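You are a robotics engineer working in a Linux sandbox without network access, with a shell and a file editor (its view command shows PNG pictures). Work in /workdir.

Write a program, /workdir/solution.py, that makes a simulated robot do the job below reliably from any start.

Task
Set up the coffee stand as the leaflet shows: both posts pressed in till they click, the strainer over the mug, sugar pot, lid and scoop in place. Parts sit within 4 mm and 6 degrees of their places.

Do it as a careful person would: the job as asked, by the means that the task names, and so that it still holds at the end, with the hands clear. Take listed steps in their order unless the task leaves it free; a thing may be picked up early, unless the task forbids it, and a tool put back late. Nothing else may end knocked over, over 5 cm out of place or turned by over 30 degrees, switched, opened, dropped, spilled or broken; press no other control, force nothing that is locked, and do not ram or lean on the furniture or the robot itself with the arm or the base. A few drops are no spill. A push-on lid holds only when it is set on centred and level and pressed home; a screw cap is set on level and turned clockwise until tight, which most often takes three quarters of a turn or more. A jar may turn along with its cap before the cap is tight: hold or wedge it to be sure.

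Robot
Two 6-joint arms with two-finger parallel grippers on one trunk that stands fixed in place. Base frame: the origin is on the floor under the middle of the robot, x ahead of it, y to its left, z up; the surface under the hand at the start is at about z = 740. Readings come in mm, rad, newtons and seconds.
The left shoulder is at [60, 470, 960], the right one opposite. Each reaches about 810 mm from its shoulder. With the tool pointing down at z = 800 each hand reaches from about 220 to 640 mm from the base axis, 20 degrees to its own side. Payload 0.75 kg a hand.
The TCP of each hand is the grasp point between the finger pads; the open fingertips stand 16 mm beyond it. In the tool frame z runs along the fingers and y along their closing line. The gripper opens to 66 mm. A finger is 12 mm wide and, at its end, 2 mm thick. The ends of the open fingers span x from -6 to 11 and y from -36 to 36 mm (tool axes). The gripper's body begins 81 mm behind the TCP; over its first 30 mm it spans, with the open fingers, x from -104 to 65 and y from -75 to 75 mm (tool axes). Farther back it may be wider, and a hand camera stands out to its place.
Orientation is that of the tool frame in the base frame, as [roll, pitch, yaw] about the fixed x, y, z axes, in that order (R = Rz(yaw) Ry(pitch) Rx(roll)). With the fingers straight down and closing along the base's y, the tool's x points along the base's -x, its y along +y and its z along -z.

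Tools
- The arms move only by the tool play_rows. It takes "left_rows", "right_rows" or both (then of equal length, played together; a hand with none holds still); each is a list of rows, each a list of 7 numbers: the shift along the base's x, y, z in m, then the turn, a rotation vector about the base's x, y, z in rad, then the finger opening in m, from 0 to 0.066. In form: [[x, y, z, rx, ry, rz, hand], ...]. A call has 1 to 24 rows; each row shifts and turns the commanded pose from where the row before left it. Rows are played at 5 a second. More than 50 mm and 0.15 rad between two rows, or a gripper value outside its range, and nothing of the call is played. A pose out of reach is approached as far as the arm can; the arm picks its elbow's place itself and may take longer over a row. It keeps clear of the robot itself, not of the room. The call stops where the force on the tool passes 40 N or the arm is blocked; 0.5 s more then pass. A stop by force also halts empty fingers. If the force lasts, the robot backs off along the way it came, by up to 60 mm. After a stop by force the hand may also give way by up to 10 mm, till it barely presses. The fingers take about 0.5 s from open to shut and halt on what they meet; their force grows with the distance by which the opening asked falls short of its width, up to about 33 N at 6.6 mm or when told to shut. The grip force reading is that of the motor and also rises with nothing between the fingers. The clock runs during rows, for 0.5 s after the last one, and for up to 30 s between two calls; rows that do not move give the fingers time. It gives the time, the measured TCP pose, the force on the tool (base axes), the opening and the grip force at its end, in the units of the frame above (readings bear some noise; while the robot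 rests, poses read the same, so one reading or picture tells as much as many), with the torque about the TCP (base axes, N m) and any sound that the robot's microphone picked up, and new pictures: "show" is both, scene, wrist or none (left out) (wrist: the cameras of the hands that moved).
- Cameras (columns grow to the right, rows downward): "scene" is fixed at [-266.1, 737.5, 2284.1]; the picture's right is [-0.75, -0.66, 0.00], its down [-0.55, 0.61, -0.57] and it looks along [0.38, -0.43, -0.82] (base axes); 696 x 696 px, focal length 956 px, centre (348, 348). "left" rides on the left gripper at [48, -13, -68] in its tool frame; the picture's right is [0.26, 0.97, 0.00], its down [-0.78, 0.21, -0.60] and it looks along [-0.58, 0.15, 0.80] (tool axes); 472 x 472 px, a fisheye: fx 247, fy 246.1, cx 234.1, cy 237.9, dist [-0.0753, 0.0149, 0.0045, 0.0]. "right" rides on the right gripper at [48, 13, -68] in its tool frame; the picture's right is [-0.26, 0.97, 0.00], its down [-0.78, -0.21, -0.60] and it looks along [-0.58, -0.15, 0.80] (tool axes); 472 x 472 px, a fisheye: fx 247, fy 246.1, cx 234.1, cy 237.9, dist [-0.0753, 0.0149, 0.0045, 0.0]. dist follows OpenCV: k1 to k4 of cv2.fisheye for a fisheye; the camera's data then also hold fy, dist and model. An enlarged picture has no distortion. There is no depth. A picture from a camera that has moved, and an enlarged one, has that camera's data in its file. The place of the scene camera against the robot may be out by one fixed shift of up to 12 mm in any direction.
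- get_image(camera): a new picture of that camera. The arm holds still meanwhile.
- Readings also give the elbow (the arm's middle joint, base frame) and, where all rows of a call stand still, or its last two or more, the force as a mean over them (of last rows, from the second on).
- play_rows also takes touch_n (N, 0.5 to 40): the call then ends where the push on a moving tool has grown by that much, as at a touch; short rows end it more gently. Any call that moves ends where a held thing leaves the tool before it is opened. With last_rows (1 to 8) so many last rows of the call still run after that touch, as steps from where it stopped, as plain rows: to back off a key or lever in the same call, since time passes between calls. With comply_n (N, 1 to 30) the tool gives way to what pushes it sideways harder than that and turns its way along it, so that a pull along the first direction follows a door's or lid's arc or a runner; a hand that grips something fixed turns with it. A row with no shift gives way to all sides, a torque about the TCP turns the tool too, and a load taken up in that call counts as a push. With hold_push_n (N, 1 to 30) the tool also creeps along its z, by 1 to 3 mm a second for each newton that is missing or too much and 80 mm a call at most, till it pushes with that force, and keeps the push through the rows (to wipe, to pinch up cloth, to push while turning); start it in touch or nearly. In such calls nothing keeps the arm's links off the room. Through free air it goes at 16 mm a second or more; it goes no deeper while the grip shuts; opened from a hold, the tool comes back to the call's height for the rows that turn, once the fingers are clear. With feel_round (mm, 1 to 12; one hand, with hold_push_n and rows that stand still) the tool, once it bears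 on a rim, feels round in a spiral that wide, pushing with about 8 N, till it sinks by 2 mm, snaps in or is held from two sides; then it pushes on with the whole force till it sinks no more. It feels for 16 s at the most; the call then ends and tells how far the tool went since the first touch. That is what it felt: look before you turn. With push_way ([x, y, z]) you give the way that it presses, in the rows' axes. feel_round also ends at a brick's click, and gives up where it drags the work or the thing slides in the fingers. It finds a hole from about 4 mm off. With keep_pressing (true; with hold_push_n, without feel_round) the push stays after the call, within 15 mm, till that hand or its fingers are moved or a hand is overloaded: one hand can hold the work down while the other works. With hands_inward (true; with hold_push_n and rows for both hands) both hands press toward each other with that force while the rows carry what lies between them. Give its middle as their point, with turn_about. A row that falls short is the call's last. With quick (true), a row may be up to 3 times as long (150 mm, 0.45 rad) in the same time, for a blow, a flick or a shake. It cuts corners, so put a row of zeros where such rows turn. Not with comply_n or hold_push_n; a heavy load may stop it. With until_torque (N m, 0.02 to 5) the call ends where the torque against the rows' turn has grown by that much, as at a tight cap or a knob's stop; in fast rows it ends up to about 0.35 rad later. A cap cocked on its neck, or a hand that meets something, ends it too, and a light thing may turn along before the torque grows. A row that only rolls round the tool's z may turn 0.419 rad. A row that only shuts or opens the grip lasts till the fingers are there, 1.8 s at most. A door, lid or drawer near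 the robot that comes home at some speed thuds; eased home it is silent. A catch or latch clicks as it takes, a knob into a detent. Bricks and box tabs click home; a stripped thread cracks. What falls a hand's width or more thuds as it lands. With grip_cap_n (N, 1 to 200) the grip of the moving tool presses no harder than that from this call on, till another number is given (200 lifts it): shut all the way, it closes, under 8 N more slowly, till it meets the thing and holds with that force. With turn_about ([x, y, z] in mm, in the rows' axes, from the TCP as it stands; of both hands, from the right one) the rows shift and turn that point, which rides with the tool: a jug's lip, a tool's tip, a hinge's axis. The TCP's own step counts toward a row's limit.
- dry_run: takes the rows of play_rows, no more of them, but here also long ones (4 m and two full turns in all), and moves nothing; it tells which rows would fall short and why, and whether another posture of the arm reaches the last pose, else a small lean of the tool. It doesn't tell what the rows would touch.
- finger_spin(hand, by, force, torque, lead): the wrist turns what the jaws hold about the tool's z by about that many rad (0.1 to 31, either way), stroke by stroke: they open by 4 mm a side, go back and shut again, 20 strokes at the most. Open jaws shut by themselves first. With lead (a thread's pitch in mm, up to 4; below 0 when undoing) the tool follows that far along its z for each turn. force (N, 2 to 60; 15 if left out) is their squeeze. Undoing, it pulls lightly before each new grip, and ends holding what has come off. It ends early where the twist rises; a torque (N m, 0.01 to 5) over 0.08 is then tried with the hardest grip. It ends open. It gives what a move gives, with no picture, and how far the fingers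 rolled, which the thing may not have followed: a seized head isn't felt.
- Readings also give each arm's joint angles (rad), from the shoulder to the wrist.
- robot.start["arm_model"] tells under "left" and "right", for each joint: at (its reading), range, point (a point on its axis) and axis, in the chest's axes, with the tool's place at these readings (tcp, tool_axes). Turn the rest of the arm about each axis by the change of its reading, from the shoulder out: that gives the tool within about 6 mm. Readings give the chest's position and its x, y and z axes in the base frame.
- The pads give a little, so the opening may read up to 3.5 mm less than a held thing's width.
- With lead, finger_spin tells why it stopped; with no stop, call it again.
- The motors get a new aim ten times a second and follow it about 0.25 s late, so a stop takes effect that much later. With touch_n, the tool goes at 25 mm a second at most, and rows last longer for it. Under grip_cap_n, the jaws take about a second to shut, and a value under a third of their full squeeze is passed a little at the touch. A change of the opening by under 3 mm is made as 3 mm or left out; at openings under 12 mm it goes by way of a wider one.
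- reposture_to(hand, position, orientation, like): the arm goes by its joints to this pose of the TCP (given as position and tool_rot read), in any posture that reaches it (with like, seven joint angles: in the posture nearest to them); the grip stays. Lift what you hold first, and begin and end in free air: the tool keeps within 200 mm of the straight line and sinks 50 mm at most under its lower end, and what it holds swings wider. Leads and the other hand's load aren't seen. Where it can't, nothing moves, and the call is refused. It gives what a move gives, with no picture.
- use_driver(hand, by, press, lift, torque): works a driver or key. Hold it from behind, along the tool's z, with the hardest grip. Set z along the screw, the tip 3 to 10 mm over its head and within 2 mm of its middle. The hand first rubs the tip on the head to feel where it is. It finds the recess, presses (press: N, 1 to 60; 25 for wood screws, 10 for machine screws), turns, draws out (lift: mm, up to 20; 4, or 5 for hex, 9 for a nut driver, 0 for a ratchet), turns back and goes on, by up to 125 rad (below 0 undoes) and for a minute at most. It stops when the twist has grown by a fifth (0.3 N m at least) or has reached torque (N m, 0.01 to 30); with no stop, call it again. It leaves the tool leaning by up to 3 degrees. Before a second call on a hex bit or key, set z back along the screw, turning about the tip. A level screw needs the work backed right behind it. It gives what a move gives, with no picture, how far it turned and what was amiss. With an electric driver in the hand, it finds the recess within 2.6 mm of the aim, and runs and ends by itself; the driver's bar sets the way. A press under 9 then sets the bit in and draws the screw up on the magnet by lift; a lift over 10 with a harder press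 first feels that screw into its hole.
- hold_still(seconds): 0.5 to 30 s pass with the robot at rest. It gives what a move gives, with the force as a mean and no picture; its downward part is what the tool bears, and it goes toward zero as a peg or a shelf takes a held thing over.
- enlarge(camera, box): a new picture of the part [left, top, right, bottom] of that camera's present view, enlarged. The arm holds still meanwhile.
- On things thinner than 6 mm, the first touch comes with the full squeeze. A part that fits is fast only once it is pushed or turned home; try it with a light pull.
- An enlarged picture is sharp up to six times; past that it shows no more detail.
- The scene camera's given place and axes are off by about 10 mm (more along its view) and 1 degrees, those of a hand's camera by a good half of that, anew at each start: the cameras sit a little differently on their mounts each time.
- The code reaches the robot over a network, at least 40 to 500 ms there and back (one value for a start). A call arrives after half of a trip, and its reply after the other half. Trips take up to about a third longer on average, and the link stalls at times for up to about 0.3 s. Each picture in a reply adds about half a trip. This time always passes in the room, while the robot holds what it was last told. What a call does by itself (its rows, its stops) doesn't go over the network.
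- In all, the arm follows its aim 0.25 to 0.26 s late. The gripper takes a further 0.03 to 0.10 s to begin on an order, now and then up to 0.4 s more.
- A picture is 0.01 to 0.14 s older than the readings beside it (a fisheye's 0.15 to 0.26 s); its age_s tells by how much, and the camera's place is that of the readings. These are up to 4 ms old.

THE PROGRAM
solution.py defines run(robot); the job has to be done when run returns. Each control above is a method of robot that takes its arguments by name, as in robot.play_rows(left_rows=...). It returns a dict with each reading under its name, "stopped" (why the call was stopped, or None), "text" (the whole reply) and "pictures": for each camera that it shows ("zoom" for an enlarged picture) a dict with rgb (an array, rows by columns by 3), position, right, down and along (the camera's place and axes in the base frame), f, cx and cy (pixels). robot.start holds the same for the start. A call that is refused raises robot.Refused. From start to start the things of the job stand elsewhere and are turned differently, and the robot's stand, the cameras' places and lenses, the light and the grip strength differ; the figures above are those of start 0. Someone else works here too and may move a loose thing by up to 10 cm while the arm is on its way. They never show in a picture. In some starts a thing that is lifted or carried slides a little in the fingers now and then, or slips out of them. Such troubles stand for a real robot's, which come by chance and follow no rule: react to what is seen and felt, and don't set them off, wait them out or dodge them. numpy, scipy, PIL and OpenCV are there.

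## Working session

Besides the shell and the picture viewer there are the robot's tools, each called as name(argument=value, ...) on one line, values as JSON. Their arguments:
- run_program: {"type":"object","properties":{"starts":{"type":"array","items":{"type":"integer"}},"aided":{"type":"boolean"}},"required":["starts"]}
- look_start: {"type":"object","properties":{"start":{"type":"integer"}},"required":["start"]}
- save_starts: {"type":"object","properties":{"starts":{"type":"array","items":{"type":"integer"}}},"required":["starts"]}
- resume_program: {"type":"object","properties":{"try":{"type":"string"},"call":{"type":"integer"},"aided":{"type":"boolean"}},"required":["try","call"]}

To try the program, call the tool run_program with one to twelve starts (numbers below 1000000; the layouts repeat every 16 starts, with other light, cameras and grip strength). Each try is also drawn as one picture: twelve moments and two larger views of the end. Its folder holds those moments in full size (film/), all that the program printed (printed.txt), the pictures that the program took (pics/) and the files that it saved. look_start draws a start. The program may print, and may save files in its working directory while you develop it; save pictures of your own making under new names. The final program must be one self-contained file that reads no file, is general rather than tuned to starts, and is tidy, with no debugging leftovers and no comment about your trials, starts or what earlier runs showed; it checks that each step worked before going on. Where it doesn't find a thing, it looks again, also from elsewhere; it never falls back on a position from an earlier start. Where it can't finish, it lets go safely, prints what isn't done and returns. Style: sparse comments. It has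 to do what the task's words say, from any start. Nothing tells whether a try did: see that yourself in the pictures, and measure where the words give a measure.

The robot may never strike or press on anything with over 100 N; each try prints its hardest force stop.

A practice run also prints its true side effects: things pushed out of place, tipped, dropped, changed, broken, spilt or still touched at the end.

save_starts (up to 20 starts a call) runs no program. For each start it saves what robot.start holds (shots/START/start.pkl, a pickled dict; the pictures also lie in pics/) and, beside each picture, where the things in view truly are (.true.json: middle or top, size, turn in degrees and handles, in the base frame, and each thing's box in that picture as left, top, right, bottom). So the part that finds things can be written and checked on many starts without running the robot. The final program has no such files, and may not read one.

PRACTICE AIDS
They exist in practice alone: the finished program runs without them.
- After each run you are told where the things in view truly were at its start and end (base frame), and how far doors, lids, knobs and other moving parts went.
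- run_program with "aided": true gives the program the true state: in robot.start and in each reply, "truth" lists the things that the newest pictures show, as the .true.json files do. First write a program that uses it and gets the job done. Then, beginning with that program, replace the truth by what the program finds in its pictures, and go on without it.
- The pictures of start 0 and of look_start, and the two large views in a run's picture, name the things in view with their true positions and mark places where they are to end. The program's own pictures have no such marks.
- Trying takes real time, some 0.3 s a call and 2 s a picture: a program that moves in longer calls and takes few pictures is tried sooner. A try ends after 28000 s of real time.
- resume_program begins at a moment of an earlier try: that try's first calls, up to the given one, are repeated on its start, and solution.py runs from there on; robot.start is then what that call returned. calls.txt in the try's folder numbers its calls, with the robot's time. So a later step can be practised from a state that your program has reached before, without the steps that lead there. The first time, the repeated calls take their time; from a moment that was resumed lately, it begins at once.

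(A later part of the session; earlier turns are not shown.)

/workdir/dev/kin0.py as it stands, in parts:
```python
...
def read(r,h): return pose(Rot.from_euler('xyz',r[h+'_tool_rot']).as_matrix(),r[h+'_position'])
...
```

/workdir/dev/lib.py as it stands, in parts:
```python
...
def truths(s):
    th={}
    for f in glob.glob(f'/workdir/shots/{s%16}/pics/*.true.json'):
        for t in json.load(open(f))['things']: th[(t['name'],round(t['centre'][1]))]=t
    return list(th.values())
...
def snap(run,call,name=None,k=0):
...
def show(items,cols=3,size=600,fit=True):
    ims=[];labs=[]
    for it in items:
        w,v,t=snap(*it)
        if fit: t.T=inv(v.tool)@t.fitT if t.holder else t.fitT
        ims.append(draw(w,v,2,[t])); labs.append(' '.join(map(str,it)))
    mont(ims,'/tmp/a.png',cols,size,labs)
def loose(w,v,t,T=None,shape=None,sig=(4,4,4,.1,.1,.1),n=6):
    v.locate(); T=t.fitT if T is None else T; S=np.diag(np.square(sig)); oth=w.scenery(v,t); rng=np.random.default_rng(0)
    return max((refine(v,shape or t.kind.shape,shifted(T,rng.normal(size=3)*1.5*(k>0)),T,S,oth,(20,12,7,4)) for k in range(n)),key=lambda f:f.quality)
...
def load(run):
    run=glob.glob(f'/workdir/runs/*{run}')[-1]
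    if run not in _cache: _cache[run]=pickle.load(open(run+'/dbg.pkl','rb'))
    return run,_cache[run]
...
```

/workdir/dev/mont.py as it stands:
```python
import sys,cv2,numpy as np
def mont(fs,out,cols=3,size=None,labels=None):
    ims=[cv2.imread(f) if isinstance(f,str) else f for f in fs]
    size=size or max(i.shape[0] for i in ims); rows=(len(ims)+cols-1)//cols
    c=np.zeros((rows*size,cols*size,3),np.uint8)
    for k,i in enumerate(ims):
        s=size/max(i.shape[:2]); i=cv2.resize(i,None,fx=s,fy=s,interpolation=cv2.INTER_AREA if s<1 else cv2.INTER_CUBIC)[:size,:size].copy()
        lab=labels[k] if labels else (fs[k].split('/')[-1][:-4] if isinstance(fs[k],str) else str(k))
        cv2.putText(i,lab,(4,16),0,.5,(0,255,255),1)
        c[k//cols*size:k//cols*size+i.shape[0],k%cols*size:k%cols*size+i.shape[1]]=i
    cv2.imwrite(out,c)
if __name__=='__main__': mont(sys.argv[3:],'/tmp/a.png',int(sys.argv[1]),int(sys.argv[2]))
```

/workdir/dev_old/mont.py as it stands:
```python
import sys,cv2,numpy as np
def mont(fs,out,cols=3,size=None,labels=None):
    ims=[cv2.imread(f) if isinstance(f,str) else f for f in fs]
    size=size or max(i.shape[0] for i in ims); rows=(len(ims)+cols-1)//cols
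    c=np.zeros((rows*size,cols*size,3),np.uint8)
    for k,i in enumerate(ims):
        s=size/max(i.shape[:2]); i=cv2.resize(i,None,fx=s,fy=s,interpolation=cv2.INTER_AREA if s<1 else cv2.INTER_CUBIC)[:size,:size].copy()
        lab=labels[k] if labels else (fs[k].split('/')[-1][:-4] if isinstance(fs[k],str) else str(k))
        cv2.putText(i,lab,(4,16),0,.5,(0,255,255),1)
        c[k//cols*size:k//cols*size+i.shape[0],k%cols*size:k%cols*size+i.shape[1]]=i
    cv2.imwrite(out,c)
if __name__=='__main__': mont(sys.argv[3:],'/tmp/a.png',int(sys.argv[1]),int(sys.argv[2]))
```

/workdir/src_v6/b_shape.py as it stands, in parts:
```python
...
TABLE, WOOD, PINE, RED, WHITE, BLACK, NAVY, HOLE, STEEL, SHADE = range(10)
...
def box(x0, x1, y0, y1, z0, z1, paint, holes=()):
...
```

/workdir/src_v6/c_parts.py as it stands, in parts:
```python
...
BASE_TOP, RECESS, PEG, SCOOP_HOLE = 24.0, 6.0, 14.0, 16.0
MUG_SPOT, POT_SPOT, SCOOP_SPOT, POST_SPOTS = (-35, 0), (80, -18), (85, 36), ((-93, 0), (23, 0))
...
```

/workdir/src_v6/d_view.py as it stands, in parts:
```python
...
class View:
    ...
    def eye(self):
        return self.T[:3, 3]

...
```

```bash
cd /workdir && cat dev/lib.py | head -90; cat src/d_view.py
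```

```text
import sys,json,glob,pickle,time,os
for f in sorted(glob.glob('/workdir/src/[a-z]_*.py')): exec(compile(open(f).read(),f,'exec'))
sys.path.insert(0,'/workdir/dev')
from mont import mont
np.set_printoptions(suppress=True,linewidth=200,precision=2)
NAMES={'stand base':'base','coffee scoop':'scoop','enamel mug':'mug','sugar pot':'pot','sugar pot lid':'lid','ring yoke':'yoke','flannel strainer':'strainer','turned post':'post','strainer beaker':'beaker','yoke rest':'rest','peg block':'block'}
def note(*a): pass
def truths(s):
    th={}
    for f in glob.glob(f'/workdir/shots/{s%16}/pics/*.true.json'):
        for t in json.load(open(f))['things']: th[(t['name'],round(t['centre'][1]))]=t
    return list(th.values())
def compare(w,tr):
    o=[]
    for t in w.things:
        n=t.name.split('_')[0]
        if t.T is None: o.append(f'{t.name}:MISSING'); continue
        c=[x for x in tr if NAMES.get(x['name'])==n]
        if not c: continue
        m=apply(t.pose,{'mug':(0,-10,28),'strainer':(0,-24,-24)}.get(n,t.kind.mid)); x=min(c,key=lambda x:norm(m-x['centre'])); e=m-x['centre']
        yaw=yaw_of(t.pose) if n!='scoop' else math.atan2(t.pose[1,0],t.pose[0,0])
        f=2 if n=='scoop' else t.kind.fold; ey=wrap((yaw-x['yaw']*DEG)*f)/f/DEG if f else 0
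        o.append(f'{t.name[:6]} {norm(e[:2]):.1f}'+(f'z{e[2]:.0f}' if abs(e[2])>1.5 else '')+(f'@{ey:.0f}' if abs(ey)>1.5 else '')+('!!' if norm(e)>5 or abs(ey)>6 else ''))
    return ' '.join(o)
def draw(w,v,k=2,things=None):
    v.locate(); im=cv2.resize(v.raw[:,:,::-1],None,fx=k,fy=k,interpolation=cv2.INTER_CUBIC); op=round(v.opening,1)
    items=[(t.kind.shape,v.tool@t.T if t.holder else t.T,w.scenery(v,t)) for t in (things or w.known()) if not t.holder or t.holder is v.arm]+[(fingers(op,0,30),v.tool,[(fingers(op,30),v.tool)]+w.scenery(v)[1:])]
    for parts,T,oth in items:
        o=Outline(v,parts,T,oth)
        if len(o)<2: continue
        o.search(4); m,t=o.match(T,2)
        for u,mm,tt,ww in zip(o.uv,m,t,o.weight):
            cv2.circle(im,tuple(int(a) for a in (u*k-.5)*16),18,(0,255,0) if abs(mm)<1.5 and tt/ww>.25 else ((0,0,255) if ww>.9 else (0,200,255)),-1,cv2.LINE_AA,4)
    return im
def mkarms(s=0):
    class R: start=pickle.load(open(f'/workdir/shots/{s%16}/start.pkl','rb'))
    return [Arm(R,h) for h in ('left','right')]
def mkview(arms,rec):
    side,tag,q,op,f,c,raw=rec; a=arms[side=='right']; a.q,a.opening=q,op; v=View(dict(f=f,cx=c[0],cy=c[1],rgb=raw),a); v.tag=tag; return v
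def truth_world(s):
    arms=mkarms(s); w=World(arms); tr={}
    for t in truths(s): tr.setdefault(NAMES.get(t['name']),[]).append(t)
    def P(t,z=740): return flat_pose(*t['centre'][:2],z,t['yaw']*DEG)
    def at(th,T,mid,c): w.put(th,shifted(T,(np.array(c)-apply(T,mid))*[1,1,0]))
    for n in ('base','pot','lid','rest'):
        if n in tr: w.put(getattr(w,n),P(tr[n][0]))
    t=tr['mug'][0]; at(w.mug,P(t),(0,-10,28),t['centre'])
    t=tr['strainer'][0]; at(w.strainer,P(t,820),(0,-24,-24),t['centre']); w.put(w.beaker,flat_pose(*w.strainer.T[:2,3],740))
    t=tr['yoke'][0]; w.put(w.yoke,P(t,t['centre'][2]-6))
    t=tr['scoop'][0]; at(w.scoop,P(t,0)@SCOOP.rests[0],SCOOP.mid,t['centre'])
    a,b=sorted(tr['post'],key=lambda t:t['centre'][1]); w.put(w.post_a,P(a,748)); w.put(w.post_b,P(b,748))
    d=np.subtract(b['centre'],a['centre']); w.put(w.block,flat_pose(*a['centre'][:2],740,math.atan2(d[1],d[0])))
    w.put(w.leaflet,flat_pose(875,60,740))
    return w
def survey_file(s): return pickle.load(open(f'/workdir/runs/00{8+(s>7)}_start{s}/views.pkl','rb'))
def seen_world(s):
    w=World(mkarms(s)); T=survey_file(s)[1]
    for t in w.things: w.put(t,T[t.name])
    if w.scoop.T[2,1]<0: w.scoop.T=w.scoop.T@pose(rot_z(PI))
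    w.post_a.depth=w.post_b.depth=14; w.strainer.depth=60
    return w
def topview(w,k=.55,extra=()):
    im=np.full((int(640*k),int(1150*k),3),235,np.uint8); f=lambda P:np.c_[(600-P[:,1])*k,(830-P[:,0])*k].astype(int)
    for a in w.arms:
        for r in (590,690): cv2.circle(im,tuple(f(a.shoulder[None])[0].tolist()),int(r*k),(200,200,200),1)
    col=dict(base=(60,100,170),leaflet=(150,150,150),block=(90,190,210),beaker=(120,120,120),rest=(90,190,210),mug=(170,60,20),pot=(0,0,200),lid=(0,0,120),scoop=(0,150,0),post_a=(0,0,0),post_b=(0,0,0),yoke=(30,70,140),strainer=(160,0,160))
    for t in w.known():
        P=t.cloud
        if t.name=='base': P=P[(P[:,2]<760)|(np.abs(t.kind.cloud[:,1]+56)<1)]; P=P[P[:,2]>745]
        for u in f(P): cv2.circle(im,tuple(u.tolist()),0,col[t.name])
    for P in extra:
        for u in f(P): cv2.circle(im,tuple(u.tolist()),1,(255,0,0))
    return im
def dbg(run): return pickle.load(open(glob.glob(f'/workdir/runs/*{run}')[-1]+'/dbg.pkl','rb'))
def aims(run):
    S=dbg(run); arms=dict(zip(('left','right'),mkarms())); C={}; out=[]; last={}; bias={}
    for i,(n,k,r,p) in enumerate(S['replies']):
        if n=='reposture_to': C[k['hand']]=pose(Rotation.from_euler('xyz',k['orientation']).as_matrix(),k['position']); arms[k['hand']].note(r); last[k['hand']]=(arms[k['hand']].inverse(C[k['hand']]),arms[k['hand']].q)
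        if n!='play_rows': continue
        for side,a in arms.items():
            if side+'_rows' in k and C.get(side) is not None:
                for row in k[side+'_rows']: C[side]=nudged(C[side],np.r_[np.array(row[:3])*1000,row[3:6]])
                a.note(r)
                if r['stopped']: C[side]=a.read
                elif 'hold_push_n' in k: C[side]=None; continue
                nxt=S['replies'][i+1] if i+1<len(S['replies']) else [0]; cam=nxt[0]=='enlarge' and nxt[1]['camera']==side
                if cam: bias[side]=between(a.read,camera_of(nxt[3]['zoom'])@inv(CAMERAS[side]))
                a.q=a.inverse(nudged(a.read,bias.get(side,np.zeros(6))))
                aim=a.inverse(C[side]); out.append(dict(i=i+1,side=side,aim=aim,q=a.q,aim0=last[side][0],q0=last[side][1],rows=len(k[side+'_rows']),stopped=r['stopped'],cam=cam,force=a.force,t=r['clock'],arm=a)); last[side]=(aim,a.q)
    return out
# ---------------------------------------------------------------- pictures

PAINT_TONES = np.array([[0, -0.21, 0.08], [-0.5, 0.42, -0.35], [-0.1, 0.17, -0.42], [-0.7, 1.1, -0.05], [0, 0, -0.04],
                        [-1.6, -0.04, 0], [-1.1, -0.25, 0.45], [-1.5, 0.3, -0.25], [-0.2, -0.17, 0.08], [-0.4, 0.08, -0.12]])


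def step_up(x, lo, hi):
    return np.clip((x - lo) / (hi - lo), 0, 1)


def tones(rgb):
    """Log brightness, log red/green and log blue/green."""
    log = np.log(rgb + 8)
    return np.stack([np.log((rgb.mean(-1) + 8) / 170), log[..., 0] - log[..., 1], log[..., 2] - log[..., 1]], -1)


def paint_scores(rgb):
    """How well each colour suits each paint, from 0 to 1."""
    L, a, b = np.moveaxis(tones(rgb), -1, 0)
    warm = a - b
    yellow = step_up(-b - 0.25 * a, -0.02, 0.1)
    S = np.empty(L.shape + (10,), np.float32)
    S[..., TABLE] = step_up(-warm, -0.06, 0.08) * step_up(-b, -0.5, -0.35) * step_up(L, -1.7, -1.2)
    S[..., WOOD] = step_up(a, 0.03, 0.2) * np.maximum(yellow, step_up(-a, -0.4, -0.25)) * step_up(a + 0.55 * b, 0.0, 0.08)
    S[..., PINE] = step_up(-b, 0.05, 0.2) * step_up(a, -0.05, 0.04) * step_up(-a - 0.55 * b, -0.08, 0.02)
    S[..., RED] = step_up(a, 0.1, 0.5) * (1 - yellow * step_up(-a, -1.1, -0.8))
    S[..., WHITE] = step_up(warm, -0.26, -0.12) * step_up(-warm, -0.4, -0.25) * step_up(L, -1.2, -0.8)
    S[..., BLACK] = step_up(-np.abs(warm), -0.45, -0.25) * step_up(-L, 0.55, 1.0)
    S[..., NAVY] = step_up(b, 0.17, 0.3) * step_up(-L, 0.2, 0.5)
    S[..., HOLE] = step_up(-L, 0.5, 1.0)
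    S[..., STEEL] = 0.5
    S[..., SHADE] = step_up(warm, -0.2, -0.08) * step_up(-warm, -0.6, -0.4)
    return S


class View:
    """An enlarged picture from a hand camera, whose pose (x right, y down, z ahead) follows the calibration."""

    def __init__(self, picture, arm):
        self.arm, self.q, self.opening = arm, arm.q.copy(), arm.opening
        self.f, self.centre = picture["f"], np.array([picture["cx"], picture["cy"]])
        self.raw = picture["rgb"]
        self.size = len(self.raw)
        self.develop()
        self.locate()

    def develop(self):
        self.rgb = cv2.GaussianBlur(self.raw.astype(np.float32), (0, 0), 0.7) * np.float32(self.arm.white)
        self.S = paint_scores(self.rgb)

    def locate(self):
        self.tool = self.arm.tool_at(self.q)
        self.T = self.tool @ self.arm.camera

    @property
    def eye(self):
        return self.T[:3, 3]

    def project(self, P):
        C = (P - self.eye) @ self.T[:3, :3]
        return self.centre + self.f * C[..., :2] / np.maximum(C[..., 2:], 1.0)

    def rays(self, uv):
        uv = (np.asarray(uv, float) - self.centre) / self.f
        return unit(np.c_[uv, np.ones(len(uv))]) @ self.T[:3, :3].T

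    def on_plane(self, uv, z):
        D = self.rays(uv)
        return self.eye + D * ((z - self.eye[2]) / np.minimum(D[:, 2], -0.05))[:, None]

    def inside(self, uv, margin=2):
        return ((uv > margin) & (uv < self.size - margin)).all(-1)

    def sample(self, uv):
        uv = (uv - 0.5).astype(np.float32)
        return cv2.remap(self.rgb, uv[..., 0], uv[..., 1], cv2.INTER_LINEAR, borderMode=cv2.BORDER_REPLICATE)

    def score(self, uv, paint):
        ij = np.clip(uv.astype(int), 0, self.size - 1)
        return self.S[ij[..., 1], ij[..., 0], paint]


class Outline:
    """The edges of a body that a view should show, with the paint on either side of each."""

    def __init__(self, view, parts, T, others=(), pixels=6.0, margin=2):
        self.view = view
        local_eye = apply(inv(T), view.eye)
        gap = np.min([norm(local_eye - apply(p.at, p.mid)) for p in parts])
        self.step = float(np.clip(pixels * gap / view.f, 0.8, 8))
        L, W = edge_points(parts, local_eye, self.step)
        P = apply(T, L)
        uv = view.project(P)
        along = view.project(P + 0.1 * W @ T[:3, :3].T) - uv
        keep = view.inside(uv, margin) & ((P - view.eye) @ view.T[:3, 2] > 10)
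        self.id = np.flatnonzero(keep)
        L, P, uv, n = L[keep], P[keep], uv[keep], unit(along[keep])[:, ::-1] * [1, -1]
        depth = np.linalg.norm(P - view.eye, axis=1)
        off = n * np.clip(0.3 * view.f / depth, 0.4, 1.2)[:, None]
        hits = cast([(parts, T)] + list(others), view.eye, view.rays(np.vstack([uv - off, uv + off])))
        t, paint, normal, owner = (h.reshape(2, len(P), *h.shape[1:]) for h in hits)
        t = np.minimum(t, 1e4)
        seen = ((owner == 0) & (np.abs(t - depth) < 4)).any(0) & (t > depth - 4).all(0)
        seen &= ~((owner > 0) & (t < depth - 1)).any(0)
        crease = np.abs((normal[0] * normal[1]).sum(1)) < 0.9
        jump = np.abs(t[0] - t[1]) > 4
        differ = paint[0] != paint[1]
        keep = seen & (differ | crease | jump)
        self.id, self.L, self.uv, self.n, self.paint = self.id[keep], L[keep], uv[keep], n[keep], paint[:, keep]
        self.own = owner[:, keep] == 0
        self.outward = self.own[0] * 1.0 - self.own[1]
        self.bold = differ[keep]
        self.weight = np.where(differ, 1.0, np.where(jump, 0.45, 0.25))[keep]

    def __len__(self):
        return len(self.L)

    def search(self, reach):
        """The three likeliest edges across each point: their offsets in pixels and their strengths."""
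        s = np.arange(-reach - 3, reach + 4.0)
        uv = self.uv[:, None] + self.n[:, None] * s[:, None]
        side = self.n[:, None, ::-1] * [1.3, -1.3]
        F = (self.view.sample(uv) + self.view.sample(uv + side) + self.view.sample(uv - side)) / 3
        G = F[:, 4:-2] - F[:, 2:-4]
        grey = G.mean(2)
        grad = np.sqrt(0.5 * grey ** 2 + 1.5 * ((G - grey[..., None]) ** 2).sum(2))
        change = tones(F[:, 5:-1]) - tones(F[:, 1:-5])
        expected = PAINT_TONES[self.paint[1]] - PAINT_TONES[self.paint[0]]
        cue = expected * np.where(np.isin(self.paint, (BLACK, HOLE, NAVY)).any(0)[:, None], 1, [0.1, 1, 1])
        agree = (change * unit(cue)[:, None]).sum(2)
        gate = np.where(self.bold[:, None], 0.1 + 0.9 * step_up(agree, -0.04, 0.08), 1)
        S = paint_scores(F)
        k = np.arange(len(self))
        first, second = S[k, :, self.paint[0]], S[k, :, self.paint[1]]
        for own, suits in zip(self.own, (np.maximum(first[:, :-6], first[:, 1:-5]),
                                         np.maximum(second[:, 6:], second[:, 5:-1]))):
            gate = gate * np.where(own[:, None], 0.4 + 0.6 * suits, 0.6 + 0.4 * suits)
        mid, before, after = grad[:, 1:-1], grad[:, :-2], grad[:, 2:]
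        peak = (mid >= before) & (mid > after) & self.view.inside(uv[:, 4:-4], 1)
        sharp = mid / (F[:, 4:-4].mean(2) + 30)
        power = peak * gate[:, 1:-1] * sharp ** 2 / (sharp ** 2 + 0.04 ** 2) * (0.6 + 0.4 * step_up(sharp, 0, 0.25))
        where = s[4:-4] + 0.5 * (before - after) / np.minimum(before - 2 * mid + after, -1e-6)
        best = np.argsort(-power, axis=1)[:, :3]
        self.found, self.power = where[k[:, None], best], power[k[:, None], best]

    def match(self, T, sigma, swell=0.0):
        """Distance from each point of the body at T to its likeliest edge, and the trust in that edge."""
        now = ((self.view.project(apply(T, self.L)) - self.uv) * self.n).sum(1) + swell * self.outward
        miss = self.found - now[:, None]
        trust = self.power / (1 + (miss / sigma) ** 2) ** 2
        k = np.arange(len(self)), trust.argmax(1)
        return miss[k], trust[k] * self.weight

    def slopes(self, T):
        P = apply(T, self.L)
        C = (P - self.view.eye) @ self.view.T[:3, :3]
        g = np.c_[self.n, -(self.n * C[:, :2]).sum(1) / C[:, 2]] * self.view.f / C[:, 2:] @ self.view.T[:3, :3].T
        return np.c_[g, np.cross(P - T[:3, 3], g), self.outward]

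    def overlap(self, shifts, gap):
        """For each shift in the picture, how well the paints on both sides of the edges agree."""
        k = np.flatnonzero(self.bold)
        k = k[::len(k) // 150 + 1]
        if len(k) < 5:
            return np.zeros(len(shifts))
        total = 0
        for i, sign in ((0, -1), (1, 1)):
            uv = self.uv[k] + shifts[:, None]
            here = self.view.score(uv + sign * gap * self.n[k], self.paint[i, k])
            there = self.view.score(uv - sign * gap * self.n[k], self.paint[i, k])
            counts = np.where(self.own[i, k], 1.0, 0.4) * self.view.inside(uv)
            total = total + ((here - 0.6 * there) * counts).mean(1)
        return total / 1.4


class Fit:
    """A pose with its covariance. Quality is the share of the outline found; that has cover points and a length in mm."""

    def __init__(self, T, cov=None, quality=0.0, cover=0.0, step=0.0):
        self.T, self.cov, self.quality, self.cover, self.length = T, cov, quality, cover, cover * step


def slide(view, parts, T, others, reach, margin=2):
    """Moves the body across the picture, by up to reach mm, to where its colours agree best."""
    outline = Outline(view, parts, T, others, margin=margin)
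    if len(outline) < 8:
        return T, 0.0
    middle = apply(T, outline.L.mean(0))
    depth = (middle - view.eye) @ view.T[:3, 2]
    span = reach * view.f / depth
    best = np.zeros(2)
    for stride, count in ((max(span / 12, 1.5), 12), (max(span / 36, 1.0), 3)):
        grid = np.arange(-count, count + 1) * stride
        shifts = best + np.stack(np.meshgrid(grid, grid), -1).reshape(-1, 2)
        shifts = shifts[np.linalg.norm(shifts, axis=1) < span * 1.1 + 2]
        scores = outline.overlap(shifts, max(2.0, 0.8 * stride)) - 0.03 * (shifts ** 2).sum(1) / span ** 2
        best = shifts[scores.argmax()]
    ray = view.rays([view.project(middle) + best])[0]
    return shifted(T, view.eye + ray * norm(middle - view.eye) - middle), scores.max()


def refine(view, parts, T, prior, cov, others, reaches=(12, 7, 4)):
    """The pose whose outline lies best on the view's edges; the prior with its covariance holds it back.

    Light makes outlines swell or shrink by a pixel or so. That is fitted too, lest it be taken for nearness."""
    stiff, swell = block_diag(np.linalg.inv(cov), 1 / 0.7 ** 2), 0.0
    for reach in reaches:
        outline = Outline(view, parts, T, others)
        if len(outline) < 6:
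            return Fit(T)
        outline.search(reach)
        for sigma in np.geomspace(reach * 0.7, max(1.0, reach * 0.25), 6):
            miss, trust = outline.match(T, sigma, swell)
            J = outline.slopes(T)
            trust = trust * min(1.0, 150 / len(outline)) / (0.6 * sigma) ** 2
            info = stiff + J.T @ (J * trust[:, None])
            step = np.linalg.solve(info, stiff @ np.r_[between(T, prior), -swell] + J.T @ (miss * trust))
            T, swell = nudged(T, step[:6]), float(np.clip(swell + step[6], -1.5, 1.5))
    miss, trust = outline.match(T, 2.0, swell)
    weight = outline.weight ** 2
    found = np.minimum(trust / outline.weight / 0.45, 1) * (np.abs(miss) < 2)
    return Fit(T, np.linalg.inv(info)[:6, :6], found @ weight / weight.sum(), weight.sum(), outline.step)
```

```bash
cd /workdir && sed -n 90,140p dev/lib.py; export OMP_NUM_THREADS=1; python3 -c "
exec(open('dev/lib.py').read())
show([('018_start54',326,'yoke'),('018_start54',327,'yoke'),('018_start54',329,'yoke'),('018_start54',397,'yoke')])
"
```

```text
    return out
def snap(run,call,name=None,k=0):
    run=glob.glob(f'/workdir/runs/*{run}')[-1]; S=_cache.setdefault(run,None) or _cache.__setitem__(run,pickle.load(open(run+'/dbg.pkl','rb'))) or _cache[run]
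    s=[s for s in S['snaps'] if s[0]==call and name in (None,s[1])][k]; call,name,side,q,op,f,c,st,fit,r=s
    arms=mkarms(); w=World(arms); w.P=st['P'].astype(float)
    for a,x in zip(arms,st['arms']): a.offsets,a.camera,a.white,a.q,a.opening,a.grip=x
    for t in w.things:
        t.T,t.rest,h,sup,t.seat,t.depth=st['things'][t.name]; t.holder=h and arms[h=='right']; t.support=sup and getattr(w,sup)
        if h: t.holder.held=t
    a=arms[side=='right']; keep=a.q,a.opening; a.q,a.opening=q,op
    v=View(dict(f=f,cx=c[0],cy=c[1],rgb=cv2.imread(sorted(glob.glob(f'{run}/pics/*_zoom.png'),key=lambda f:int(f.split('/')[-1].split('_')[0]))[sum(x[0]=='enlarge' for x in S['replies'][:call])-1])[:,:,::-1].copy()),a); a.q,a.opening=keep
    t=getattr(w,name); t.fitT=fit
    return w,v,t
_cache={}

def show(items,cols=3,size=600,fit=True):
    ims=[];labs=[]
    for it in items:
        w,v,t=snap(*it)
        if fit: t.T=inv(v.tool)@t.fitT if t.holder else t.fitT
        ims.append(draw(w,v,2,[t])); labs.append(' '.join(map(str,it)))
    mont(ims,'/tmp/a.png',cols,size,labs)
def loose(w,v,t,T=None,shape=None,sig=(4,4,4,.1,.1,.1),n=6):
    v.locate(); T=t.fitT if T is None else T; S=np.diag(np.square(sig)); oth=w.scenery(v,t); rng=np.random.default_rng(0)
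    return max((refine(v,shape or t.kind.shape,shifted(T,rng.normal(size=3)*1.5*(k>0)),T,S,oth,(20,12,7,4)) for k in range(n)),key=lambda f:f.quality)
def restore(st):
    arms=mkarms(); w=World(arms); w.P=st['P'].astype(float)
    for a,x in zip(arms,st['arms']): a.offsets,a.camera,a.white,a.q,a.opening,a.grip=x
    for t in w.things:
        t.T,t.rest,h,sup,t.seat,t.depth=st['things'][t.name]; t.holder=h and arms[h=='right']; t.support=sup and getattr(w,sup)
        if h: t.holder.held=t
    return w
def load(run):
    run=glob.glob(f'/workdir/runs/*{run}')[-1]
    if run not in _cache: _cache[run]=pickle.load(open(run+'/dbg.pkl','rb'))
    return run,_cache[run]
def oldview(w,run,call,side,q,op,f,c):
    run,S=load(run); a=w.arms[side=='right']; keep=a.q,a.opening; a.q,a.opening=q,op
    v=View(dict(f=f,cx=c[0],cy=c[1],rgb=cv2.imread(sorted(glob.glob(f'{run}/pics/*_zoom.png'),key=lambda f:int(f.split('/')[-1].split('_')[0]))[sum(x[0]=='enlarge' for x in S['replies'][:call])-1])[:,:,::-1].copy()),a); a.q,a.opening=keep
    return v
def inq(run,k):
    r=load(run)[1]['inq'][k]; w=restore(r['state']); t=getattr(w,r['name']); t.last=r['last'] is not None and Spot(r['last']) or None; t.astray=True
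    q=Inquiry(w,t,[Spot(inv(getattr(w,n).T)@T,getattr(w,n),d) for T,n,d in r['spots']]); q.guess=r['guess']
    q.truth=[x for x in r['truth'] if NAMES.get(x['name'])==t.name.split('_')[0]]
    return q,[oldview(w,run,*v) for v in r['views']],r['close']
def showguess(q,views,T):
    q.world.put(q.thing,T); ims=[draw(q.world,v,2,[q.thing]) for v in views]; q.thing.T=None; return ims
```

View /tmp/a.png

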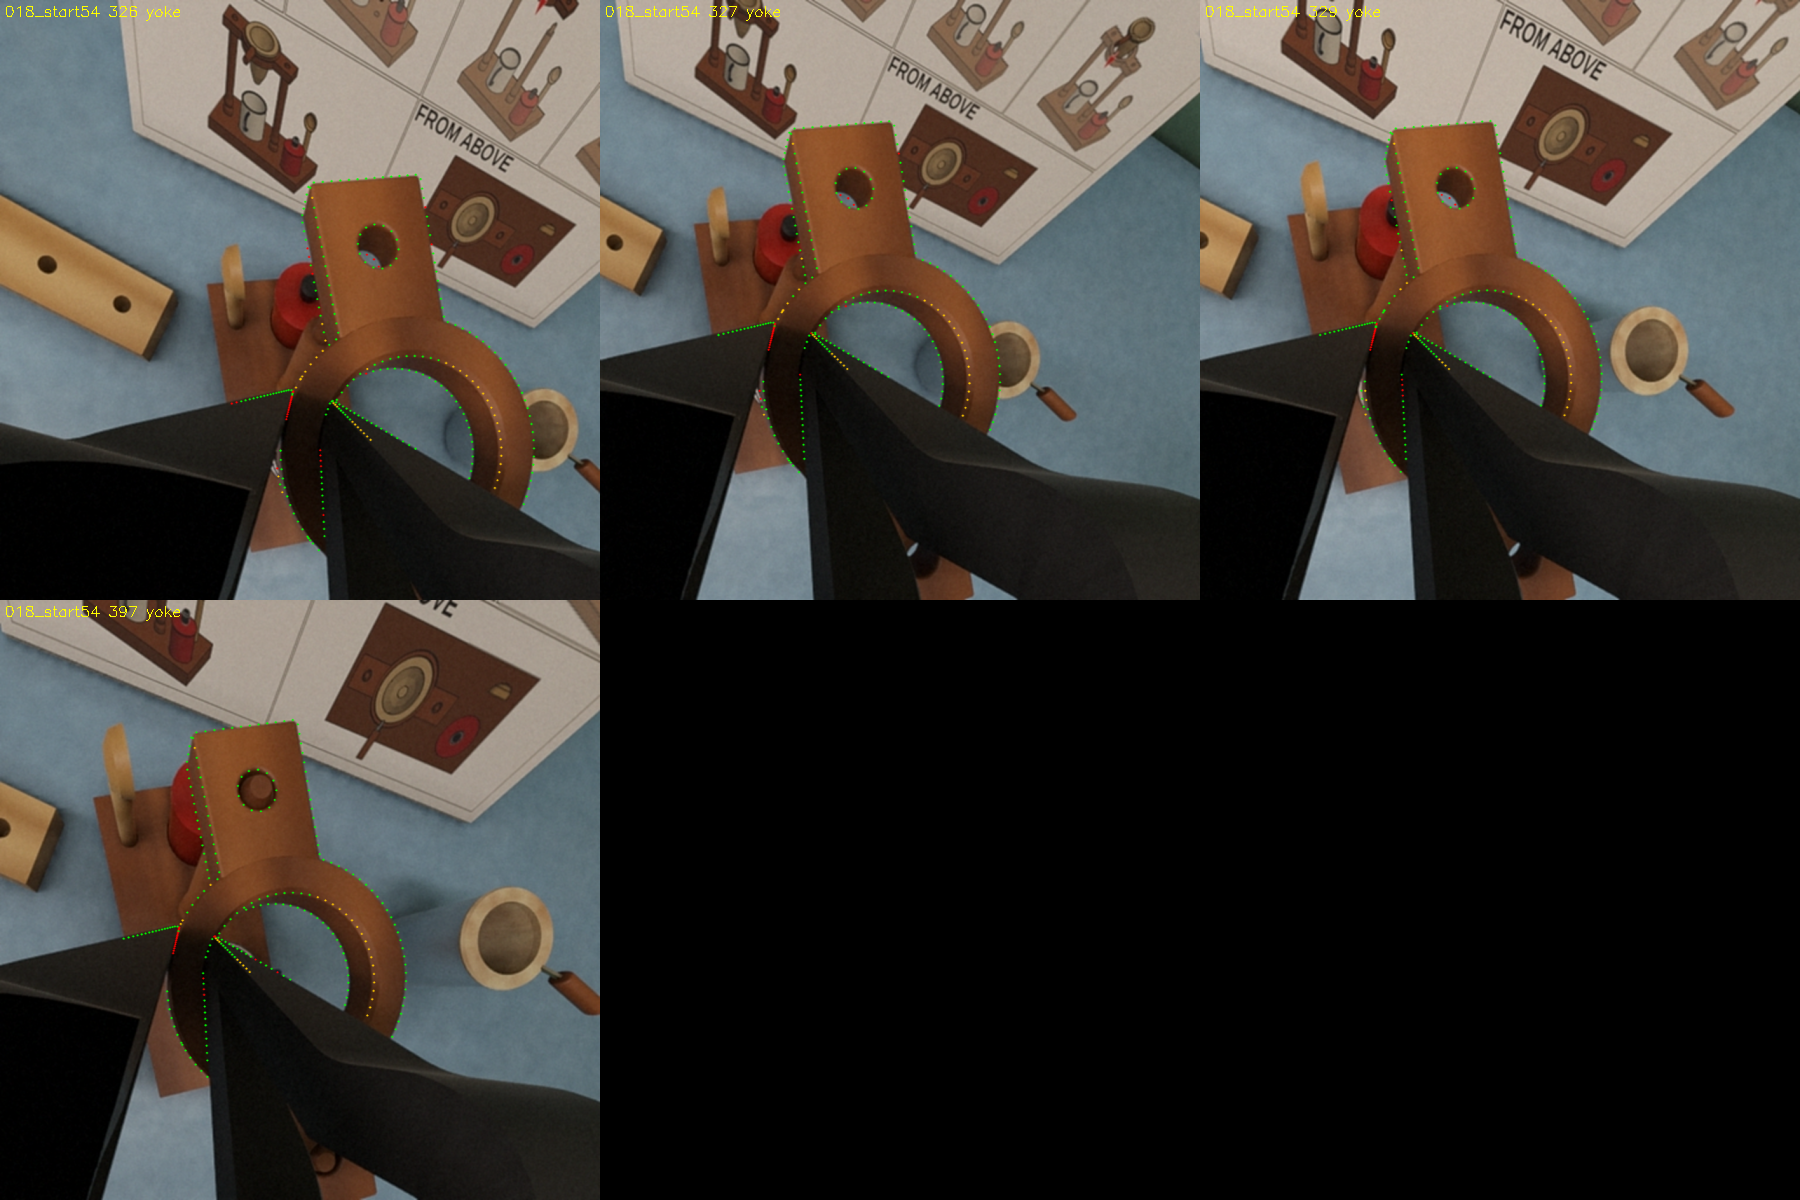

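```bash
cd /workdir && sed -n 176,222p runs/018_start58/log.txt | cut -c1-200; export OMP_NUM_THREADS=1; python3 - <<'E'
exec(open('dev/lib.py').read())
S=load('018_start58')[1]
print([(s[0],s[1]) for s in S['snaps'] if s[1]=='scoop'])
E
```

```text
 282.2 #144    see base p144 True q0.96 c122 d[ 0.2 -0.1 -0. ][-0. -0.  0.] err[ 5.2 -2.2 -0. ] true[564.0, 191.0, 752.0] yaw33/32 tilt0/0
 282.2 #144    see pot p144 None q0.00 c0 d[0. 0. 0.][0. 0. 0.] err[ 6.3 -2.5 -1. ] true[641.0, 220.0, 781.0] yaw154/113 tilt0/0
 282.2 #144 seen [  -1.     0.9    1.7    0.3    0.8 -119.5]
 284.4 #145   grip 29.8 -> 29.5 f[-1.1  0.7 -1.1] [0.0s]
 287.1 #147    see base p147 True q0.96 c97 d[-0.   0.  -0.1][-0.  -0.1  0.1] err[ 5.2 -2.2 -0.1] true[564.0, 191.0, 752.0] yaw33/32 tilt0/0
 287.1 #147    see pot p147 None q0.00 c0 d[0. 0. 0.][0. 0. 0.] err[ 6.2 -2.4 -1. ] true[641.0, 220.0, 781.0] yaw154/113 tilt0/0
 287.1 #147    see lid p147 True q0.88 c129 d[ 0.3 -0.1 -1.3][-0.5 -0.  -0. ] err[ 5.4 -2.7 -0.5] true[641.0, 221.0, 811.0] yaw77/-7 tilt0/0
 287.1 #147 ===== lid
 287.1 #147 PLAN scoop left cost2.5 w12 gc0.4 lean37>55 to base[621.5 264.9 748. ] [2.9s]
 295.2 #149    see block p149 True q1.00 c39 d[ 0.7 -0.6  1.2][-0.1 -0.1 -0.1] err[ 3.8 -3.2  0. ] true[601.0, 437.0, 751.0] yaw-96/84 tilt0/0
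 295.2 #149    see post_a p149 True q0.99 c42 d[ 0.   0.1 -0. ][-0.  0. -0.] err[ 3.8 -3.1  0. ] true[601.0, 437.0, 827.0] yaw-96/84 tilt0/0
 295.2 #149    see post_b p149 True q1.00 c38 d[ 0.1 -0.1 -0. ][-0. -0. -0.] err[ 3.6 -2.5 -0. ] true[607.0, 496.0, 827.0] yaw-96/84 tilt0/0
 295.2 #150    see scoop p150 True q0.98 c61 d[ 0.4 -0.6 -0.2][-0.  -0.  -0.2] err[ 4.3 -1.4 -0.1] true[462.0, 449.0, 746.0] yaw-10/-11 tilt90/90
 298.9 #152    see scoop p152 True q0.99 c158 d[-0.1 -0.3  0.3][ 0.1 -0.   0. ] err[ 4.2 -1.6  0. ] true[462.0, 449.0, 746.0] yaw-10/-11 tilt90/90
 298.9 #152   settle [1.2 0.2 1.3][ 0.  -0.1  0.5] f[ 1.7 -0.8  1.9] [0.0s]
 302.4 #154    see scoop p154 True q1.00 c164 d[-0.   0.2 -0.4][-0.  0.  0.] err[ 4.1 -1.4 -0.2] true[462.0, 449.0, 746.0] yaw-10/-11 tilt90/90
 306.4 #156   settle [ 0.8 -0.1  1.1][-0.1 -0.4 -0.2] f[ 0.9  0.6 -4. ] [0.0s]
 308.3 #157   at [ 0.1  0.4 -1.1] [-9.9  1.6  8.5]
 310.2 #158   grip 0 -> 10.8 f[-5.6  1.2  4.7] [0.0s]
 312.8 #160    see scoop* p160 True q1.00 c99 d[-0.2  0.7 -0.6][-0.5 -0.   0.1] err[ 4.  -1.7  0.4] true[464.0, 449.0, 771.0] yaw-10/-10 tilt90/89
 312.8 #160 PLAN scoop left cost1.4 w12 gc0.0 lean37>54 to base[621.3 265.2 748. ] [0.1s]
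 320.1 #163    see scoop* p163 True q0.98 c63 d[-0.2  0.   0.1][ 0.   0.2 -0.1] err[ 3.3 -1.6  0.7] true[620.0, 266.0, 861.0] yaw33/32 tilt0/0
 320.1 #163    see base p163 True q0.92 c109 d[-0.5  0.1 -0. ][-0. -0. -0.] err[ 4.8 -1.7  0.1] true[564.0, 191.0, 752.0] yaw33/33 tilt0/0
 320.1 #164    see scoop* p164 True q0.98 c48 d[-0.1  0.   0. ][ 0.   0.1 -0. ] err[ 3.7 -1.5  0.8] true[620.0, 266.0, 861.0] yaw33/32 tilt0/0
 320.1 #164    see base p164 True q0.84 c86 d[0.1 0.1 0. ][-0. -0. -0.] err[ 4.8 -1.6  0. ] true[564.0, 191.0, 752.0] yaw33/33 tilt0/0
 323.6 #165   settle [-0.7 -1.1 -0.4][-0.2  0.  -0.1] f[-0.5 -0.6  2. ] [0.0s]
 323.6 #166    see scoop* p166 True q0.93 c48 d[-0. -0.  0.][-0.   0.   0.1] err[ 3.2 -1.6  0.6] true[618.0, 268.0, 825.0] yaw33/33 tilt0/0
 323.6 #166    see base p166 True q0.76 c96 d[-0.2 -0.   0.3][-0.  -0.  -0.1] err[ 4.5 -1.6  0.2] true[564.0, 191.0, 752.0] yaw33/32 tilt0/0
 326.2 #167   stair 8.3 [1.2 0.8]
 328.1 #168   stair 1.1 [-1.4  0.6]
 328.1 #169    see scoop* p169 True q0.96 c48 d[ 0. -0.  0.][-0.  -0.   0.1] err[ 3.5 -1.4  0.4] true[617.0, 267.0, 817.0] yaw33/33 tilt1/1
 328.1 #169    see base p169 True q0.87 c81 d[ 2.5 -3.1 -0.9][0.5 0.  0.3] err[ 7.1 -4.8 -0.6] true[564.0, 191.0, 752.0] yaw33/33 tilt0/0
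 330.6 #170   stair 2.0 [-0.6 -1.4]
 332.7 #171 entry 1.1 [ 2.  -2.2] [-7.5  1.3  6.6]
 336.7 #173   settle [-0.3  0.4  0.3][0.9 0.3 0.5] f[ 7.3 -2.1 -4.7] [0.0s]
 336.7 #174    see scoop* p174 True q0.88 c50 d[-0.1 -0.   0. ][-0.   0.1  0.1] err[ 4.1 -1.2  0.4] true[619.0, 264.0, 824.0] yaw32/32 tilt1/1
 336.7 #174    see base p174 True q0.81 c96 d[-0.   0.4 -0.1][-0.3 -0.  -0. ] err[ 7.1 -4.4 -0.5] true[564.0, 191.0, 752.0] yaw33/33 tilt0/0
 339.1 #175   stair 4.0 [-0.8  0.2]
 340.8 #176   stair 2.2 [0.  0.1]
 340.8 #177    see scoop* p177 True q0.90 c48 d[-0. -0.  0.][-0.   0.1  0.1] err[ 4.1 -2.1  0.8] true[619.0, 265.0, 817.0] yaw32/33 tilt1/0
 340.8 #177    see base p177 True q0.84 c95 d[0.1 0.  0.4][-0. -0. -0.] err[ 7.1 -4.4 -0.1] true[564.0, 191.0, 752.0] yaw33/33 tilt0/0
 343.3 #178 entry 0.6 [ 1.4 -0.4] [-7.2  1.6  6.4]
 345.4 #179   settle [-2.4  1.5 -1.5][0.9 0.3 0.1] f[ 7.3 -2.  -4.5] [0.0s]
 345.4 #180    see scoop* p180 True q0.90 c50 d[-0.1 -0.   0. ][0.  0.1 0. ] err[ 4.2 -2.   0.6] true[620.0, 265.0, 826.0] yaw33/33 tilt1/1
 345.4 #180    see base p180 True q0.80 c96 d[-0.   0.1 -0.4][0.1 0.  0. ] err[ 7.1 -4.4 -0.4] true[564.0, 191.0, 752.0] yaw33/33 tilt0/0
 348.1 #181   stair 6.5 [0.9 0.5]
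 350.0 #182   stair 3.0 [-0.9 -0.8]
[(9, 'scoop'), (9, 'scoop'), (6, 'scoop'), (12, 'scoop'), (14, 'scoop'), (150, 'scoop'), (152, 'scoop'), (154, 'scoop'), (160, 'scoop'), (163, 'scoop'), (164, 'scoop'), (166, 'scoop'), (169, 'scoop'), (174, 'scoop'), (177, 'scoop'), (180, 'scoop'), (183, 'scoop'), (187, 'scoop'), (190, 'scoop'), (194, 'scoop'), (197, 'scoop'), (201, 'scoop'), (204, 'scoop'), (208, 'scoop'), (211, 'scoop'), (216, 'scoop'), (219, 'scoop'), (221, 'scoop'), (351, 'scoop'), (355, 'scoop')]
```

```bash
cd /workdir && export OMP_NUM_THREADS=1; python3 -c "
exec(open('dev/lib.py').read())
show([('018_start58',163,'base'),('018_start58',166,'base'),('018_start58',169,'base')])
"
```

```text
(no output)
```

View /tmp/a.png

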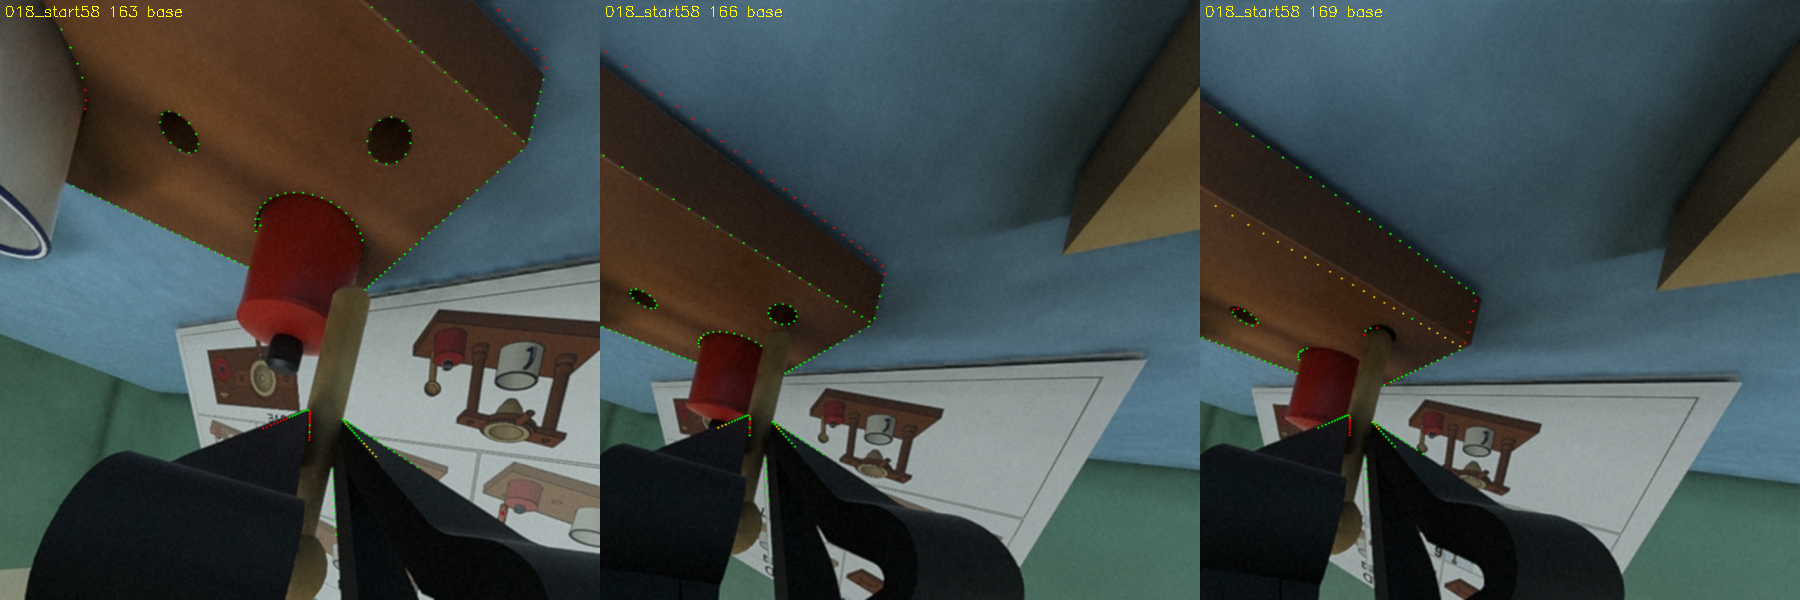

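```bash
cd /workdir && export OMP_NUM_THREADS=1 OPENBLAS_NUM_THREADS=1; cat > dev/t_basebottom.py <<'E'
exec(open('/workdir/dev/lib.py').read())
holes=[(*MUG_SPOT, 28.7, BASE_TOP - RECESS), (*POT_SPOT, 25.3, BASE_TOP - RECESS),(*SCOOP_SPOT, 6.5, BASE_TOP - SCOOP_HOLE)] + [(*s, 6.35, BASE_TOP - PEG) for s in POST_SPOTS]
zs=(-1,0,1,2,3)
shapes=[box(-118,118,-56,56,z,BASE_TOP,WOOD,holes) for z in zs]
for run in sys.argv[1:]:
    S=load(run)[1]; sel=[s for s in S['snaps'] if s[1]=='base' and s[0]>20 and s[-1]]
    out=[]
    for s in sel[::4]:
        w,v,t=snap(run,s[0],'base')
        if v.eye[2]>900: continue
        fs=[loose(w,v,t,shape=sh,sig=(2,2,2,.02,.02,.02),n=1) for sh in shapes]
        if fs[0].cover>70: out.append([f.quality for f in fs]); 
        if fs[0].cover>70 and np.ptp(out[-1])>.1: print(run,s[0],round(v.eye[2]),round(v.f),np.round(out[-1],2))
    print(run,len(out),np.round(np.mean(out,0),3))
E
python3 dev/t_basebottom.py 018_start58 018_start54 018_start48 > /tmp/o0 & python3 dev/t_basebottom.py 018_start53 018_start57 018_start59 > /tmp/o1; wait; cat /tmp/o0 /tmp/o1
```

```text
018_start58 164 869 168 [0.75 0.81 0.92 0.99 1.  ]
018_start58 177 824 168 [0.81 0.84 0.87 0.96 0.98]
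018_start58 190 825 169 [0.8  0.82 0.87 0.97 0.99]
018_start58 204 826 169 [0.81 0.84 0.87 0.97 0.99]
018_start58 219 829 382 [0.71 0.74 0.82 0.89 0.98]
018_start58 9 [0.86 0.88 0.91 0.96 0.98]
018_start54 2 [0.98 0.98 0.98 0.98 0.98]
018_start48 1 [0.74 0.74 0.77 0.81 0.8 ]
018_start53 163 837 177 [0.87 0.89 0.9  0.96 0.99]
018_start53 4 [0.9  0.91 0.92 0.94 0.96]
018_start57 6 [0.92 0.92 0.93 0.92 0.93]
018_start59 2 [0.85 0.85 0.87 0.87 0.87]
```

```bash
cd /workdir && export OMP_NUM_THREADS=1 OPENBLAS_NUM_THREADS=1; python3 - <<'E'
exec(open('/workdir/dev/lib.py').read())
print([t for t in truths(0) if t['name'] in('stand base','peg block')])
w,v,t=snap('018_start58',219,'base')
im=v.raw[:,:,::-1]
w2,v2,t2=snap('018_start58',163,'base')
g=lambda im:(255*(im/255.)**0.55).astype(np.uint8)
mont([g(im),g(v2.raw[:,:,::-1])],'/tmp/a.png',2,800,['219','163'])
E
sed -i 's/^zs=.*/zs=(0,2,2.5,3,3.5,4,5)/; s/sel\[::4\]/sel[::2]/; s/>900/>930/' dev/t_basebottom.py;  python3 dev/t_basebottom.py 018_start58 018_start54 018_start48 018_start61 > /tmp/o0 & python3 dev/t_basebottom.py 018_start53 018_start57 018_start59 018_start55 > /tmp/o1; wait; cat /tmp/o0 /tmp/o1
```

```text
[{'name': 'stand base', 'centre': [321.0, 48.0, 752.0], 'size': [236.0, 112.0, 24.0], 'yaw': -58.0, 'tilt': 0, 'foot_top_z': [740.0, 764.0], 'box': [112, 90, 276, 199]}]
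018_start58 164 869 168 [0.81 0.99 1.   1.   1.   1.   0.99]
018_start58 177 824 168 [0.84 0.96 0.98 0.98 0.99 0.99 0.97]
018_start58 183 825 168 [0.85 0.96 0.99 0.99 0.99 0.99 0.97]
018_start58 190 825 169 [0.82 0.97 0.99 0.99 1.   1.   0.97]
018_start58 197 825 169 [0.81 0.97 0.99 0.99 1.   0.99 0.97]
018_start58 204 826 169 [0.84 0.97 0.98 0.99 1.   1.   0.98]
018_start58 211 826 169 [0.84 0.96 0.99 0.99 0.98 0.98 0.97]
018_start58 219 829 382 [0.74 0.89 0.95 0.98 0.99 0.98 0.9 ]
018_start58 17 [0.9  0.96 0.98 0.98 0.98 0.98 0.97]
018_start54 6 [0.97 0.97 0.97 0.97 0.97 0.97 0.97]
018_start48 76 841 248 [0.74 0.81 0.81 0.8  0.78 0.77 0.7 ]
018_start48 11 [0.85 0.87 0.88 0.87 0.87 0.87 0.85]
018_start61 12 [0.93 0.94 0.94 0.94 0.94 0.94 0.94]
018_start53 158 879 177 [0.79 0.92 0.95 0.97 0.98 0.98 0.97]
018_start53 163 837 177 [0.89 0.96 0.98 0.99 0.99 0.99 0.97]
018_start53 12 [0.89 0.92 0.93 0.94 0.94 0.94 0.94]
018_start57 79 880 244 [0.9  0.83 0.87 0.84 0.81 0.91 0.92]
018_start57 13 [0.92 0.92 0.92 0.92 0.92 0.93 0.93]
018_start59 10 [0.94 0.95 0.95 0.95 0.96 0.95 0.95]
018_start55 352 838 215 [0.81 0.93 0.95 0.97 0.96 0.96 0.89]
018_start55 359 815 246 [0.79 0.9  0.91 0.92 0.91 0.89 0.85]
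018_start55 15 [0.95 0.97 0.97 0.98 0.98 0.97 0.97]
```

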